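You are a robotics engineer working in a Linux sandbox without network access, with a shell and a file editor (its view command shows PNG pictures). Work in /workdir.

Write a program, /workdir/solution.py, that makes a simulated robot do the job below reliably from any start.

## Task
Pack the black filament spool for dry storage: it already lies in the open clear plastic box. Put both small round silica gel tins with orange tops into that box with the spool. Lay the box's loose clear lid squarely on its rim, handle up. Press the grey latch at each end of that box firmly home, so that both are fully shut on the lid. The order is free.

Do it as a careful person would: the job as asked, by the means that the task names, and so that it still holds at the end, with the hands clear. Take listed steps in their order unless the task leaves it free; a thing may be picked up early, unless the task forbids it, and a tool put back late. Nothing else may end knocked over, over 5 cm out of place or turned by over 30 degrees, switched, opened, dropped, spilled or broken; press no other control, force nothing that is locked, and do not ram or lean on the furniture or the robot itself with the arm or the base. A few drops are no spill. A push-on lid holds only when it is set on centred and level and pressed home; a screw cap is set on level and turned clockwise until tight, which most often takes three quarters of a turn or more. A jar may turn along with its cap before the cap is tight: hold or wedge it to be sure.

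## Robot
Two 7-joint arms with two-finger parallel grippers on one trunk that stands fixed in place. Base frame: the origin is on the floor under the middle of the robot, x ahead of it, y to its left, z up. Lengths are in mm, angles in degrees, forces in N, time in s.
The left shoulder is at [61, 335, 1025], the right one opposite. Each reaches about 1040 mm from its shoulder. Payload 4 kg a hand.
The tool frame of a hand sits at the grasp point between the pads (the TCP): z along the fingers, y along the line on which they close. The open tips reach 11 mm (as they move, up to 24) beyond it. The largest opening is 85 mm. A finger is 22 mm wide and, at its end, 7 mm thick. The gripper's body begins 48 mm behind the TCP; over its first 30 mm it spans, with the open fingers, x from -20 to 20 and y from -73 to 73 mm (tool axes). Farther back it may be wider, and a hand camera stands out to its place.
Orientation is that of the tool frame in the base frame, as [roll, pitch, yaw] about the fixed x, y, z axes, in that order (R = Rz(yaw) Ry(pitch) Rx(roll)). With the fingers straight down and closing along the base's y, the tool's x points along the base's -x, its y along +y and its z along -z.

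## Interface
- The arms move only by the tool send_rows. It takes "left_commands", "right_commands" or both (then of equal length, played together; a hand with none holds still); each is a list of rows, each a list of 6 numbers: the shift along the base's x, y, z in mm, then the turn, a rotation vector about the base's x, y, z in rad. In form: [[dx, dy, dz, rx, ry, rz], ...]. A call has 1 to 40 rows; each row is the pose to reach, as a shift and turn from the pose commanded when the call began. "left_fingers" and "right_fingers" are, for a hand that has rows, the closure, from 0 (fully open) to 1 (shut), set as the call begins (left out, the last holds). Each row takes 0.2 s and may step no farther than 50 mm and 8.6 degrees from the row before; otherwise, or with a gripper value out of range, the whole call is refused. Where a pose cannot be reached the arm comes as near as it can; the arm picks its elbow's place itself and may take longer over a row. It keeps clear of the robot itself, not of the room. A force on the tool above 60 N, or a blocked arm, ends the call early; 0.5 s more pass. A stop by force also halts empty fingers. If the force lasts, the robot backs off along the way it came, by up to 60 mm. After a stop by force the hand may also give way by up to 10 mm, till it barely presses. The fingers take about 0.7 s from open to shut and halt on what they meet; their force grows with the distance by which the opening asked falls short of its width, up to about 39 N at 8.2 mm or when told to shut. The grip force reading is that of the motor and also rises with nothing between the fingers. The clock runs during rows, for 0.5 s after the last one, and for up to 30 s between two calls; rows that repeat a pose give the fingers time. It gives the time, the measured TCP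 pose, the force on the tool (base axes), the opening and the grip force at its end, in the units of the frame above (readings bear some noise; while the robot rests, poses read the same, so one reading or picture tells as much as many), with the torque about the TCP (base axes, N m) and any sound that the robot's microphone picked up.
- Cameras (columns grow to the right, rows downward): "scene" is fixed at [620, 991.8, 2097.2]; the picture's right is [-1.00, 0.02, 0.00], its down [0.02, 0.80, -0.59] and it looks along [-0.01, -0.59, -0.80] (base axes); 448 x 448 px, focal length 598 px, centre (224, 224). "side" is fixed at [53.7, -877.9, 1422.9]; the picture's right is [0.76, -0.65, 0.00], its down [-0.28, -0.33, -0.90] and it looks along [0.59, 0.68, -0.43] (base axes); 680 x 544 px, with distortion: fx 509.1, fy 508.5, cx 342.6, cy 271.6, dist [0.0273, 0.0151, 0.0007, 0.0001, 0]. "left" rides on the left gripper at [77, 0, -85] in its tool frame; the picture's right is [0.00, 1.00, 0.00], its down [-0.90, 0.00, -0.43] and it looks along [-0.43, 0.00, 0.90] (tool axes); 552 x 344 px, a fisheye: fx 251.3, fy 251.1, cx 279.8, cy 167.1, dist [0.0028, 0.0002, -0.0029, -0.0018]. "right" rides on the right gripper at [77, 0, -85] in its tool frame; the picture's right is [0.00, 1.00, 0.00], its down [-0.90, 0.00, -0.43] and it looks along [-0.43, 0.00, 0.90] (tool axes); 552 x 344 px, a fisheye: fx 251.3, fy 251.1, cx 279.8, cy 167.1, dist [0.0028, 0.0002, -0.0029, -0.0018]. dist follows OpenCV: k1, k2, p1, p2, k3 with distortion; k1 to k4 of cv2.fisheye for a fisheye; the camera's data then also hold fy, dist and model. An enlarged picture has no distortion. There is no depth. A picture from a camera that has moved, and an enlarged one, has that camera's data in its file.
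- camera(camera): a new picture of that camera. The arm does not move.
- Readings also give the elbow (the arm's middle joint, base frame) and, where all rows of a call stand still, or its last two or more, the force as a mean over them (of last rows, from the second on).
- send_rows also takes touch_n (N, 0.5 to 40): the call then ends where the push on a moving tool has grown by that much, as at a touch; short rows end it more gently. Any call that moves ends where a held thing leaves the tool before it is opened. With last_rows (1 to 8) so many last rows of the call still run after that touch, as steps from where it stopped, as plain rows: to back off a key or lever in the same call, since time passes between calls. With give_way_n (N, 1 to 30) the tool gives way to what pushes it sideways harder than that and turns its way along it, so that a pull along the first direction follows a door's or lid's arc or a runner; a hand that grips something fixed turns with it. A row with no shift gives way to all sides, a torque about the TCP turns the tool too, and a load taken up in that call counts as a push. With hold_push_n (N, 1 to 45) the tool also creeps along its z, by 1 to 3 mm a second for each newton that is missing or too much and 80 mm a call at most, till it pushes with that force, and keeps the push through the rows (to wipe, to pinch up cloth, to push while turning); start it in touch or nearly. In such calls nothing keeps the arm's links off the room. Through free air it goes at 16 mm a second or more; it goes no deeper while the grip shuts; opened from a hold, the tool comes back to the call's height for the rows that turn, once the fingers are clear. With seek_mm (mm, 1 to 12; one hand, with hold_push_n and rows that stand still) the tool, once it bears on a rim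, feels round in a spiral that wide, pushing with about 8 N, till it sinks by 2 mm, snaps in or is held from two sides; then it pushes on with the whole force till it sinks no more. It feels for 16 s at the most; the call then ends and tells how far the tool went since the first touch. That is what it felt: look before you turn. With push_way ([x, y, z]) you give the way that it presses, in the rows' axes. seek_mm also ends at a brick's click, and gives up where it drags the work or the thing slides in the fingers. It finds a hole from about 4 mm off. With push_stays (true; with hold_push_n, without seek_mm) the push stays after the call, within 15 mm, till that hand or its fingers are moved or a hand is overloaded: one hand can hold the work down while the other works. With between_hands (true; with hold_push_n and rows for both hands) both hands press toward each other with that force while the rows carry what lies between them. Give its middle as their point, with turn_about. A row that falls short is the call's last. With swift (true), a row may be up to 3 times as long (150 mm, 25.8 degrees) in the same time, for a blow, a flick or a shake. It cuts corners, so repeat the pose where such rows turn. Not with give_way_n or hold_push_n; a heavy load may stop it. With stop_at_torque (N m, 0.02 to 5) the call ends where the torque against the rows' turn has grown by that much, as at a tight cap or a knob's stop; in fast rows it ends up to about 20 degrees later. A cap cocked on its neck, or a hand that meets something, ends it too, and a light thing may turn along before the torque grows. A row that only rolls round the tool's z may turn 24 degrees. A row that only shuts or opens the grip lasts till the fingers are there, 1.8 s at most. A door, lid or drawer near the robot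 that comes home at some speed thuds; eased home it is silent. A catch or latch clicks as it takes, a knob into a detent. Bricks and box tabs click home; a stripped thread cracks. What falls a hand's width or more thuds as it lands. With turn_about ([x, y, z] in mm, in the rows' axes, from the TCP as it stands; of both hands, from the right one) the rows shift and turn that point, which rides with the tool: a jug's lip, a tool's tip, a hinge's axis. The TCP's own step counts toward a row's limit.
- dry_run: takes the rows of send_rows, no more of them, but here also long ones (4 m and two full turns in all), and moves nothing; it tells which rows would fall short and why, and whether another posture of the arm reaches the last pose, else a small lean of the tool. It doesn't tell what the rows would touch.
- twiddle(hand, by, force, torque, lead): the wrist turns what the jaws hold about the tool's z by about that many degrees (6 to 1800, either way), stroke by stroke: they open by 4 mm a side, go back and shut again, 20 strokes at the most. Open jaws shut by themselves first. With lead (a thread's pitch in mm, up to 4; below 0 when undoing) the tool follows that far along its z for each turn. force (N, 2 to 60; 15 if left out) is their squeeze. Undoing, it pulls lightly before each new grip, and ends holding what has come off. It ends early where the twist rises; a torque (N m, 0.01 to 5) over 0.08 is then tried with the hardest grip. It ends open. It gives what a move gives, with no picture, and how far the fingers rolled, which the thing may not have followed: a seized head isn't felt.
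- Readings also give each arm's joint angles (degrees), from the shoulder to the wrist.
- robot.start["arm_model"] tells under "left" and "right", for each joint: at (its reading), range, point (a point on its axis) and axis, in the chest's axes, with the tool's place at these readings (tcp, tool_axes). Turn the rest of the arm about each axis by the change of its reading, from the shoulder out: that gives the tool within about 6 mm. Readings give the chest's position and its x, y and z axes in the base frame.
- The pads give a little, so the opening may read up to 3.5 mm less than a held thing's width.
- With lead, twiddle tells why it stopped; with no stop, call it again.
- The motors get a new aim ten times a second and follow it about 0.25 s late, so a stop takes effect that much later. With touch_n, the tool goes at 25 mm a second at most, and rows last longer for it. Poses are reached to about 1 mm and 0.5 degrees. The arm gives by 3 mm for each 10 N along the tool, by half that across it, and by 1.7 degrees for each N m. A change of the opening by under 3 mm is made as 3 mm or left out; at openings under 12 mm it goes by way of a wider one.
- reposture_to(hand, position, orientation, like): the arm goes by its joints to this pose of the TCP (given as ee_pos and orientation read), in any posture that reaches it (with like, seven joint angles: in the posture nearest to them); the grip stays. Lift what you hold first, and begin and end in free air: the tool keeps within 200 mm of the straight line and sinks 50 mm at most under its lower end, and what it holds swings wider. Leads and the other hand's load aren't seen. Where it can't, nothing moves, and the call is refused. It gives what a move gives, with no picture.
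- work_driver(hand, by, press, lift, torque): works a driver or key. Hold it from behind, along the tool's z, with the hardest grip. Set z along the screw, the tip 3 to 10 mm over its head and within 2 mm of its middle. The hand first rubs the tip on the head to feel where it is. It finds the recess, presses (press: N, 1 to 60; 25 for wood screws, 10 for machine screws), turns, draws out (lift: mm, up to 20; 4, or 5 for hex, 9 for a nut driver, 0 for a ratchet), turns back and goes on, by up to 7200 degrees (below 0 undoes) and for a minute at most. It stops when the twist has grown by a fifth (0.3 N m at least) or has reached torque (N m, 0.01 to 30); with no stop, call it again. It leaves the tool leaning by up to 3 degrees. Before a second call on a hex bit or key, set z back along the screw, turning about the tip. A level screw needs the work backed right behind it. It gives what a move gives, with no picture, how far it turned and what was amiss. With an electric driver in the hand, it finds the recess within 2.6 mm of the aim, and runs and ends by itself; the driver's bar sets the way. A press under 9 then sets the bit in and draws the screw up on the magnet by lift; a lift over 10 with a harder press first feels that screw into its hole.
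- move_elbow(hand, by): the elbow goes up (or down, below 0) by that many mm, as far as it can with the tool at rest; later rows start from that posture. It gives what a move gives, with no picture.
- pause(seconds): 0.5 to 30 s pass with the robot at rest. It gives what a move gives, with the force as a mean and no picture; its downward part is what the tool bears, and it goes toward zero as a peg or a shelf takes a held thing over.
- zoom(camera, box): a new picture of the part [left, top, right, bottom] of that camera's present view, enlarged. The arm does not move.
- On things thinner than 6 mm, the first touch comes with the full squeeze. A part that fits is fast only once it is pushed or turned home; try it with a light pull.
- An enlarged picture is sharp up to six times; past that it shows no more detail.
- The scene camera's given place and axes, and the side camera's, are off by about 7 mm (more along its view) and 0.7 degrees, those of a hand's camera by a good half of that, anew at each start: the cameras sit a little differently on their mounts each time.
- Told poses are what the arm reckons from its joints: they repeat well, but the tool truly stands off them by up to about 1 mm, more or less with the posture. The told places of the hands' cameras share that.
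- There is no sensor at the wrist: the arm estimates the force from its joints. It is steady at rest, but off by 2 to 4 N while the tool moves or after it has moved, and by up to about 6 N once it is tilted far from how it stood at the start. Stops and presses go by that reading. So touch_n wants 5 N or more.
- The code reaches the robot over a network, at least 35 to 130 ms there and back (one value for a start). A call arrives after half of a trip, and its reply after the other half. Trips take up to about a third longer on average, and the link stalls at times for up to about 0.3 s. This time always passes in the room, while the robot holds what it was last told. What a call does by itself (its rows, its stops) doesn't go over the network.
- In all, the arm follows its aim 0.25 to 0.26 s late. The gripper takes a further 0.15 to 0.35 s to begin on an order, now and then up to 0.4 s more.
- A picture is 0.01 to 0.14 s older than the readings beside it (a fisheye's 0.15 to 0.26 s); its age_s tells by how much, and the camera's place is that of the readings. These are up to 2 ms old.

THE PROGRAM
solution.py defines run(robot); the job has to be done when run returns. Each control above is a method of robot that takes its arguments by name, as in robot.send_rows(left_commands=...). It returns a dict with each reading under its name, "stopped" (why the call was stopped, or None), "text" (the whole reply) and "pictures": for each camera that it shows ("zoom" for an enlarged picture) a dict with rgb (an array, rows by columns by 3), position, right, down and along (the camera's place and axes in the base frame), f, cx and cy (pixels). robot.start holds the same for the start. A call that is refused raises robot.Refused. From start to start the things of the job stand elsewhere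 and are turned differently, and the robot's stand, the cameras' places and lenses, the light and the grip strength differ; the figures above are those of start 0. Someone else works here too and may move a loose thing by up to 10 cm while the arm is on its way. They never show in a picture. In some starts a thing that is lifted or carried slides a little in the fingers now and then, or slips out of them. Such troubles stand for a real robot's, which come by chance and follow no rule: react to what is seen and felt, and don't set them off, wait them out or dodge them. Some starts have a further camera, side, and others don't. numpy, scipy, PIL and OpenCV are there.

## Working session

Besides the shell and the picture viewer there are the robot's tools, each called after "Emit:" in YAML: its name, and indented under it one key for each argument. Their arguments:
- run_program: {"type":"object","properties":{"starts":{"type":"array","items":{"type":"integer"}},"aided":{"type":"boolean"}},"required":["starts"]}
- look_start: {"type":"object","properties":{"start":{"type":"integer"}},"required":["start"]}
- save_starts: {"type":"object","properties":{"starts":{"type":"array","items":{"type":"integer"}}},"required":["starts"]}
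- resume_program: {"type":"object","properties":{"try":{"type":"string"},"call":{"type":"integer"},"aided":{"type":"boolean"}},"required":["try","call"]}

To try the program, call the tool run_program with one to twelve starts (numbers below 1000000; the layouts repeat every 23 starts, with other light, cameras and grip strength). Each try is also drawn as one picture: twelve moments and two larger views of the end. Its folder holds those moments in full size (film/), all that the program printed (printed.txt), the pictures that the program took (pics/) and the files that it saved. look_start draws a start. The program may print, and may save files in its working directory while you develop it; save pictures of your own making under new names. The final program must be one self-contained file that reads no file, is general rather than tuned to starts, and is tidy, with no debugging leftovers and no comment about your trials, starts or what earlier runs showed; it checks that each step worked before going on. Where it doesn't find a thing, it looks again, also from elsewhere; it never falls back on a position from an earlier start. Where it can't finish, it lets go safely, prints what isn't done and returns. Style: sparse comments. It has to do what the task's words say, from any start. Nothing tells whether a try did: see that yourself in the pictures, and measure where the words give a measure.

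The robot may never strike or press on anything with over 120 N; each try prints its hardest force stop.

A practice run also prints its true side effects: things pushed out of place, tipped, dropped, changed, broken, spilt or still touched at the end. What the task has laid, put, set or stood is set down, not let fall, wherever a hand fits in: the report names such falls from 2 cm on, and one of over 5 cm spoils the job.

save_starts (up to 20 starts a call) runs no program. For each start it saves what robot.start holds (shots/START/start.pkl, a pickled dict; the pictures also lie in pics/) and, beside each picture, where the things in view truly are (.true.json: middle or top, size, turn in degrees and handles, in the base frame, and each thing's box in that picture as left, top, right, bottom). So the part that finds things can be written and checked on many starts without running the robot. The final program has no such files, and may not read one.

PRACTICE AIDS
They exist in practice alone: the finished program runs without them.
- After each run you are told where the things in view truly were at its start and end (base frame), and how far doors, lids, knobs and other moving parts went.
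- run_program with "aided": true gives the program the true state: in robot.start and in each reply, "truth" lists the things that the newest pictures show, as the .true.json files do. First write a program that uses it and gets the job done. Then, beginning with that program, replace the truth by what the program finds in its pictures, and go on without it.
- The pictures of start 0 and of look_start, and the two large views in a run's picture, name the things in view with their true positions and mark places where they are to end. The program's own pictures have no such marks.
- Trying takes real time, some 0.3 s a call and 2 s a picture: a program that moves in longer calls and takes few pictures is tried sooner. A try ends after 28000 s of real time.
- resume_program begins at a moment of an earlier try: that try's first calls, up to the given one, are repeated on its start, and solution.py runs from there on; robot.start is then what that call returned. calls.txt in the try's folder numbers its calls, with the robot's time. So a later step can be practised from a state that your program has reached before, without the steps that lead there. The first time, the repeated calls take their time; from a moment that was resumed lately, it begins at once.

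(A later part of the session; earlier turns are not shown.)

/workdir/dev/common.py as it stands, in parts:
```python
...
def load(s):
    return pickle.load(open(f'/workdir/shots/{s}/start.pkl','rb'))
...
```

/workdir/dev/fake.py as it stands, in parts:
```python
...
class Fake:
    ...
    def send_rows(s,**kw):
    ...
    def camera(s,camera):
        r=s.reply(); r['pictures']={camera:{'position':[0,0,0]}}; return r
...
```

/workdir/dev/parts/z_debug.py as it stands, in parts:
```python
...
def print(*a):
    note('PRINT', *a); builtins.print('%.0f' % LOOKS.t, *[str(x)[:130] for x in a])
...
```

```bash
cd /workdir/dev; cat > /workdir/solution.py <<'E'
import numpy as np
def run(robot):
    s = robot.start
    print('t', s['t'], 'tcp', s['left_ee_pos'], s['left_orientation'], 'w', s['left_width'], 'F', s['left_ft_force'])
    for cam in ('left', 'scene'):
        r = robot.camera(camera=cam)
        print(cam, [(o.get('centre') or o.get('top'), o.get('size')) for o in r['truth'] if o['name'].startswith('silica')])
    r = robot.send_rows(left_commands=[[0] * 6] * 6, left_fingers=1 - 42.5 / 85)
    print('after grasp', r['left_width'], r['left_gripper_force'], r['stopped'])
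    r = robot.camera(camera='left')
    print([(o.get('centre') or o.get('top')) for o in r['truth'] if o['name'].startswith('silica')])
E
```

```text
(no output)
```

Emit:
resume_program:
  try: "047_start133"
  call: 31
  aided: true

```text
start 133: the program ran to its end; ended at 81 s after 4 calls; force stops 0; side effects: mouse mat is still touched; picture: runs/048_start133/film.png
truly, at the start (base frame, mm): silica gel tin middle [530.0, 508.0, 751.0], turned -174.0 degrees; low storage box top [750.0, 100.0, 744.0], turned 0.0 degrees; silica gel tin middle [530.0, 380.0, 751.0], turned -90.0 degrees; low storage box lid middle [730.0, -400.0, 765.0], turned -90.0 degrees; low storage box rim top [750.0, 100.0, 980.0], turned 0.0 degrees; low storage box front latch middle [750.0, -182.0, 950.0], turned to 70.0 degrees (shut 0.0, open 70.0); low storage box back latch middle [750.0, 382.0, 950.0], turned to 70.0 degrees (shut 0.0, open 70.0)
truly, at the end (base frame, mm): silica gel tin middle [657.0, 408.0, 754.0], turned 163.0 degrees; low storage box top [750.0, 100.0, 744.0], turned 0.0 degrees; silica gel tin middle [530.0, 380.0, 751.0], turned -90.0 degrees; low storage box lid middle [730.0, -400.0, 765.0], turned -90.0 degrees; low storage box rim top [750.0, 100.0, 980.0], turned 0.0 degrees; low storage box front latch middle [750.0, -182.0, 950.0], turned to 70.0 degrees (shut 0.0, open 70.0); low storage box back latch middle [750.0, 382.0, 950.0], turned to 70.0 degrees (shut 0.0, open 70.0); mouse mat middle [775.0, 585.0, 741.0], turned -87.0 degrees; mouse middle [730.0, 625.0, 761.0], turned -65.0 degrees; mouse wheel middle [757.0, 638.0, 770.0], turned to -0.0 degrees (shut 0.0, open 360.0); low storage box middle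 [750.0, 100.0, 860.0], turned 0.0 degrees; keyboard right key middle [710.0, 926.0, 762.0], slid to -0.0 (shut 0.0, open 4.0)
truly, parts that move: low storage box front latch turns from 0 (shut) to 70 (open) degrees: 70 at the start, 70 to 70 on the way, 70 at the end; low storage box back latch turns from 0 (shut) to 70 (open) degrees: 70 at the start, 70 to 70 on the way, 70 at the end; office chair seat turns from 0 (shut) to 360 (open) degrees: -0 at the start, -0 to -0 on the way, -0 at the end; keyboard right key slides from 0 (shut) to 4 (open) mm: -0 at the start, -0 to -0 on the way, -0 at the end; keyboard down key slides from 0 (shut) to 4 (open) mm: -0 at the start, -0 to -0 on the way, -0 at the end; mouse wheel turns from 0 (shut) to 360 (open) degrees: -0 at the start, -0 to -0 on the way, -0 at the end
t 78.7 tcp [684.7, 495.4, 766.0] [179.6, -19.7, -15.0] w 74.4 F [1.7, -0.5, 2.9]
left [([657.0, 408.0, 754.0], [48.0, 48.0, 22.0]), ([530.0, 380.0, 751.0], [48.0, 48.0, 22.0])]
scene [([657.0, 408.0, 754.0], [48.0, 48.0, 22.0]), ([530.0, 380.0, 751.0], [48.0, 48.0, 22.0])]
after grasp 42.5 0.9 None
[[657.0, 408.0, 754.0], [530.0, 380.0, 751.0]]
```

Emit:
resume_program:
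  try: "047_start134"
  call: 71
  aided: true

```text
start 134: the program ran to its end; ended at 173 s after 4 calls; force stops 0; side effects: mouse mat is still touched; picture: runs/049_start134/film.png
truly, at the start (base frame, mm): silica gel tin middle [530.0, 450.0, 751.0], turned -90.0 degrees; low storage box top [750.0, 100.0, 744.0], turned 0.0 degrees; silica gel tin middle [542.0, 302.0, 751.0], turned -1.0 degrees; low storage box lid middle [730.0, -400.0, 765.0], turned -90.0 degrees; low storage box rim top [750.0, 100.0, 980.0], turned 0.0 degrees; low storage box front latch middle [750.0, -182.0, 950.0], turned to 70.0 degrees (shut 0.0, open 70.0); low storage box back latch middle [750.0, 382.0, 950.0], turned to 70.0 degrees (shut 0.0, open 70.0)
truly, at the end (base frame, mm): silica gel tin middle [802.0, 225.0, 755.0], turned -75.0 degrees; low storage box top [750.0, 100.0, 744.0], turned 0.0 degrees; silica gel tin middle [729.0, 441.0, 754.0], turned 19.0 degrees; low storage box lid middle [730.0, -400.0, 765.0], turned -90.0 degrees; low storage box rim top [750.0, 100.0, 980.0], turned 0.0 degrees; low storage box front latch middle [750.0, -182.0, 950.0], turned to 70.0 degrees (shut 0.0, open 70.0); low storage box back latch middle [750.0, 382.0, 950.0], turned to 70.0 degrees (shut 0.0, open 70.0); mouse middle [730.0, 625.0, 761.0], turned -65.0 degrees; mouse mat middle [775.0, 585.0, 741.0], turned -87.0 degrees; low storage box middle [750.0, 100.0, 860.0], turned 0.0 degrees
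truly, parts that move: low storage box front latch turns from 0 (shut) to 70 (open) degrees: 70 at the start, 70 to 70 on the way, 70 at the end; low storage box back latch turns from 0 (shut) to 70 (open) degrees: 70 at the start, 70 to 70 on the way, 70 at the end; keyboard right key slides from 0 (shut) to 4 (open) mm: -0 at the start, -0 to -0 on the way, -0 at the end; keyboard down key slides from 0 (shut) to 4 (open) mm: -0 at the start, -0 to -0 on the way, -0 at the end; left desk unit top drawer slides from 0 (shut) to 400 (open) mm: 0 at the start, 0 to 0 on the way, 0 at the end; left desk unit fourth drawer slides from 0 (shut) to 400 (open) mm: 0 at the start, 0 to 0 on the way, 0 at the end
t 170.1 tcp [648.1, 491.1, 765.7] [-179.8, -10.0, 60.1] w 74.4 F [1.0, -0.1, -0.2]
left [([802.0, 225.0, 755.0], [48.0, 48.0, 22.0]), ([729.0, 441.0, 754.0], [48.0, 48.0, 22.0])]
scene [([802.0, 225.0, 755.0], [48.0, 48.0, 22.0]), ([729.0, 441.0, 754.0], [48.0, 48.0, 22.0])]
after grasp 42.5 0.3 None
[[802.0, 225.0, 755.0], [729.0, 441.0, 754.0]]
```

Emit:
resume_program:
  try: "047_start132"
  call: 68
  aided: true

```text
start 132: the program ran to its end; ended at 172 s after 4 calls; force stops 0; side effects: none; picture: runs/050_start132/film.png
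truly, at the start (base frame, mm): silica gel tin middle [530.0, 450.0, 751.0], turned -90.0 degrees; low storage box top [750.0, 100.0, 744.0], turned 0.0 degrees; silica gel tin middle [538.0, 263.0, 751.0], turned 1.0 degrees; low storage box lid middle [730.0, -400.0, 765.0], turned -90.0 degrees; low storage box rim top [750.0, 100.0, 980.0], turned 0.0 degrees; low storage box front latch middle [750.0, -182.0, 950.0], turned to 70.0 degrees (shut 0.0, open 70.0); low storage box back latch middle [750.0, 382.0, 950.0], turned to 70.0 degrees (shut 0.0, open 70.0)
truly, at the end (base frame, mm): silica gel tin middle [727.0, 200.0, 755.0], turned -90.0 degrees; low storage box top [750.0, 100.0, 744.0], turned 0.0 degrees; silica gel tin middle [557.0, 303.0, 763.0], turned 43.0 degrees; low storage box lid middle [730.0, -400.0, 765.0], turned -90.0 degrees; low storage box rim top [750.0, 100.0, 980.0], turned 0.0 degrees; low storage box front latch middle [750.0, -182.0, 950.0], turned to 70.0 degrees (shut 0.0, open 70.0); low storage box back latch middle [750.0, 382.0, 950.0], turned to 70.0 degrees (shut 0.0, open 70.0); desk light power switch middle [521.0, 243.0, 694.0], slid to 14.0 (shut 0.0, open 14.0); low storage box middle [750.0, 100.0, 860.0], turned 0.0 degrees; mouse mat middle [775.0, 585.0, 741.0], turned -87.0 degrees; mouse middle [730.0, 625.0, 761.0], turned -65.0 degrees; mouse wheel middle [757.0, 638.0, 770.0], turned to -0.0 degrees (shut 0.0, open 360.0); filament spool middle [760.0, -8.0, 775.0], turned 0.0 degrees
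truly, parts that move: low storage box front latch turns from 0 (shut) to 70 (open) degrees: 70 at the start, 70 to 70 on the way, 70 at the end; low storage box back latch turns from 0 (shut) to 70 (open) degrees: 70 at the start, 70 to 70 on the way, 70 at the end; mouse wheel turns from 0 (shut) to 360 (open) degrees: 0 at the start, 0 to 0 on the way, -0 at the end; desk light power switch slides from 0 (shut) to 14 (open) mm: 14 at the start, 14 to 14 on the way, 14 at the end; keyboard right key slides from 0 (shut) to 4 (open) mm: -0 at the start, -0 to -0 on the way, -0 at the end; keyboard down key slides from 0 (shut) to 4 (open) mm: -0 at the start, -0 to -0 on the way, -0 at the end; left desk unit top drawer slides from 0 (shut) to 400 (open) mm: 0 at the start, 0 to 0 on the way, 0 at the end; left desk unit fourth drawer slides from 0 (shut) to 400 (open) mm: 0 at the start, 0 to 0 on the way, 0 at the end
t 169.0 tcp [535.1, 337.0, 772.3] [-179.5, 20.6, 165.0] w 75.5 F [-2.3, -1.0, 8.4]
left [([727.0, 200.0, 755.0], [48.0, 48.0, 22.0]), ([550.0, 276.0, 751.0], [48.0, 48.0, 22.0])]
scene [([727.0, 200.0, 755.0], [48.0, 48.0, 22.0]), ([550.0, 276.0, 751.0], [48.0, 48.0, 22.0])]
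after grasp 42.9 0.0 None
[[727.0, 200.0, 755.0], [557.0, 303.0, 763.0]]
```

```bash
cd /workdir/dev; cat > /workdir/solution.py <<'E'
import numpy as np
def run(robot):
    r = robot.start
    goal = np.array([684.7, 495.4, 766.0])
    step = (goal - r['left_ee_pos']) / 5
    for k in range(6):
        t = robot.camera(camera='left')['truth']
        print(r['left_ee_pos'], r['left_ft_force'], [o.get('centre') for o in t if o['name'].startswith('silica')][0])
        if k < 5:
            r = robot.send_rows(left_commands=[[*(step * s), 0, 0, 0] for s in (0.5, 1)])
E
cd /workdir/runs/047_start132; ls pics | grep png | tr '\n' ' '
```

```text
000_left.png 000_right.png 000_scene.png 000_side.png 001_scene.png 004_left.png 006_left.png 010_left.png 014_scene.png 016_left.png 029_left.png 030_scene.png 032_left.png 035_left.png 037_scene.png 039_left.png 046_scene.png 055_left.png 056_scene.png 058_left.png 062_scene.png 064_left.png 078_left.png 081_scene.png 083_left.png 092_left.png 095_scene.png 097_left.png 109_left.png 110_scene.png 112_left.png 116_scene.png 118_left.png 124_scene.png 133_left.png 134_scene.png 135_side.png 137_left.png 142_left.png 146_right.png 149_right.png 152_right.png 154_right.png 157_right.png 159_right.png 163_right.png 164_scene.png 172_scene.png 182_right.png 185_right.png 190_scene.png 
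```

Emit:
resume_program:
  try: "047_start133"
  call: 30
  aided: true

```text
start 133: the program ran to its end; ended at 81 s after 11 calls; force stops 0; side effects: none; picture: runs/051_start133/film.png
truly, at the start (base frame, mm): silica gel tin middle [530.0, 508.0, 751.0], turned -174.0 degrees; low storage box top [750.0, 100.0, 744.0], turned 0.0 degrees; silica gel tin middle [530.0, 380.0, 751.0], turned -90.0 degrees; low storage box lid middle [730.0, -400.0, 765.0], turned -90.0 degrees; low storage box rim top [750.0, 100.0, 980.0], turned 0.0 degrees; low storage box front latch middle [750.0, -182.0, 950.0], turned to 70.0 degrees (shut 0.0, open 70.0); low storage box back latch middle [750.0, 382.0, 950.0], turned to 70.0 degrees (shut 0.0, open 70.0)
truly, at the end (base frame, mm): silica gel tin middle [657.0, 408.0, 754.0], turned 163.0 degrees; low storage box top [750.0, 100.0, 744.0], turned 0.0 degrees; silica gel tin middle [530.0, 380.0, 751.0], turned -90.0 degrees; low storage box lid middle [730.0, -400.0, 765.0], turned -90.0 degrees; low storage box rim top [750.0, 100.0, 980.0], turned 0.0 degrees; low storage box front latch middle [750.0, -182.0, 950.0], turned to 70.0 degrees (shut 0.0, open 70.0); low storage box back latch middle [750.0, 382.0, 950.0], turned to 70.0 degrees (shut 0.0, open 70.0); mouse mat middle [775.0, 585.0, 741.0], turned -87.0 degrees; mouse middle [730.0, 625.0, 761.0], turned -65.0 degrees; mouse wheel middle [757.0, 638.0, 770.0], turned to -0.0 degrees (shut 0.0, open 360.0); low storage box middle [750.0, 100.0, 860.0], turned 0.0 degrees; keyboard right key middle [710.0, 926.0, 762.0], slid to -0.0 (shut 0.0, open 4.0)
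truly, parts that move: low storage box front latch turns from 0 (shut) to 70 (open) degrees: 70 at the start, 70 to 70 on the way, 70 at the end; low storage box back latch turns from 0 (shut) to 70 (open) degrees: 70 at the start, 70 to 70 on the way, 70 at the end; office chair seat turns from 0 (shut) to 360 (open) degrees: -0 at the start, -0 to -0 on the way, -0 at the end; keyboard right key slides from 0 (shut) to 4 (open) mm: -0 at the start, -0 to -0 on the way, -0 at the end; keyboard down key slides from 0 (shut) to 4 (open) mm: -0 at the start, -0 to -0 on the way, -0 at the end; mouse wheel turns from 0 (shut) to 360 (open) degrees: -0 at the start, -0 to -0 on the way, -0 at the end
[685.5, 495.4, 836.7] [-0.4, -1.1, 0.4] [689.0, 495.0, 754.0]
[685.5, 495.5, 823.0] [0.7, -0.3, 1.3] [679.0, 470.0, 754.0]
[684.4, 495.8, 808.1] [-0.6, -2.1, -0.1] [657.0, 408.0, 754.0]
[684.9, 495.5, 794.5] [1.4, -1.4, 3.6] [657.0, 408.0, 754.0]
[684.8, 495.5, 780.3] [-1.1, -1.8, 1.6] [657.0, 408.0, 754.0]
[684.2, 495.6, 765.9] [-1.3, -1.8, 1.5] [657.0, 408.0, 754.0]
```

```bash
cp /workdir/dev/final_candidate_1.py /workdir/solution.py; md5sum /workdir/solution.py
```

```text
4eab74a169765ba80910a0dfd5d588a7  /workdir/solution.py
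```

```bash
cd /workdir/runs/047_start132/pics; python3 - <<'E'
from PIL import Image
names=['064_left','078_left','083_left','092_left','097_left']
W,H=552,344
m=Image.new('RGB',(W*3,H*2))
for i,n in enumerate(names): m.paste(Image.open(n+'.png').convert('RGB'),((i%3)*W,(i//3)*H))
m.save('/workdir/dev/m132.png')
E
cd /workdir/dev; python3 - <<'E'
import json,numpy as np,runpy
from PIL import Image
m=runpy.run_path('/workdir/dev/final_candidate_1.py')
for run,names in (('132',['064','083','097']),('130',['016','029','031']),('131',['016','029','031']),('135',[])):
    import glob
    for f in sorted(glob.glob(f'/workdir/runs/047_start{run}/pics/*_left.json'))[4:(14 if run in('132','135') else 9)]:
        p=json.load(open(f)); p['rgb']=np.array(Image.open(f[:-5]+'.png').convert('RGB'))
        v=m['View'](p,m['Mount'](3,.3),74)
        found=m['find_tins'](v,np.array([650,350,762.]),300)
        print(run,f[-13:-10],np.round(p['position']),[(np.round(t[:2]).tolist(),round(s,2)) for t,s in found if s>.15])
E
```

```text
132 016 [586. 450. 934.] [([528.0, 452.0], 0.57), ([536.0, 265.0], 0.4)]
132 029 [ 670.  127. 1372.] [([535.0, 265.0], 0.18)]
132 032 [ 654.  492. 1221.] [([647.0, 498.0], 0.51)]
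132 035 [ 541.  261. 1221.] [([648.0, 499.0], 0.49), ([537.0, 265.0], 0.46)]
132 039 [705. 496. 934.] [([645.0, 497.0], 0.6)]
132 055 [ 670.  127. 1372.] [([728.0, 203.0], 0.43), ([535.0, 265.0], 0.18)]
132 058 [ 541.  261. 1221.] [([537.0, 266.0], 0.48), ([728.0, 202.0], 0.46)]
132 064 [435. 291. 891.] [([541.0, 259.0], 0.55), ([739.0, 194.0], 0.32)]
132 078 [ 594.  153. 1346.] [([537.0, 345.0], 0.41), ([729.0, 203.0], 0.41)]
132 083 [432. 370. 891.] [([540.0, 340.0], 0.55), ([739.0, 191.0], 0.25)]
130 017 [589. 451. 934.] [([524.0, 319.0], 0.57), ([546.0, 390.0], 0.55)]
130 022 [ 672.  128. 1372.] [([519.0, 325.0], 0.39)]
130 025 [ 541.  383. 1221.] [([523.0, 321.0], 0.51), ([544.0, 390.0], 0.51)]
130 030 [544. 353. 944.] [([529.0, 324.0], 0.57), ([550.0, 394.0], 0.56)]
130 043 [ 672.  128. 1371.] [([519.0, 325.0], 0.39)]
131 017 [588. 456. 934.] [([543.0, 513.0], 0.56), ([538.0, 279.0], 0.56)]
131 022 [ 672.  126. 1372.] [([529.0, 286.0], 0.17)]
131 025 [ 548.  508. 1221.] [([544.0, 512.0], 0.52), ([539.0, 282.0], 0.46)]
131 030 [600. 528. 933.] [([543.0, 512.0], 0.57), ([538.0, 276.0], 0.47)]
131 043 [ 672.  126. 1372.] [([528.0, 286.0], 0.16)]
135 015 [543. 373. 950.] [([533.0, 380.0], 0.6), ([533.0, 252.0], 0.58)]
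135 028 [ 672.  129. 1371.] [([534.0, 265.0], 0.34)]
135 031 [ 652.  503. 1220.] [([653.0, 499.0], 0.52)]
135 036 [687. 542. 933.] [([649.0, 499.0], 0.62)]
135 051 [ 672.  129. 1372.] [([534.0, 264.0], 0.33)]
135 054 [ 657.  488. 1220.] [([657.0, 484.0], 0.51)]
135 059 [707. 470. 933.] [([654.0, 481.0], 0.62), ([525.0, 248.0], 0.44)]
135 074 [ 672.  130. 1371.] [([735.0, 203.0], 0.43), ([534.0, 265.0], 0.32)]
135 080 [545. 251. 950.] [([535.0, 259.0], 0.58)]
135 093 [ 671.  129. 1371.] [([735.0, 204.0], 0.42)]
```

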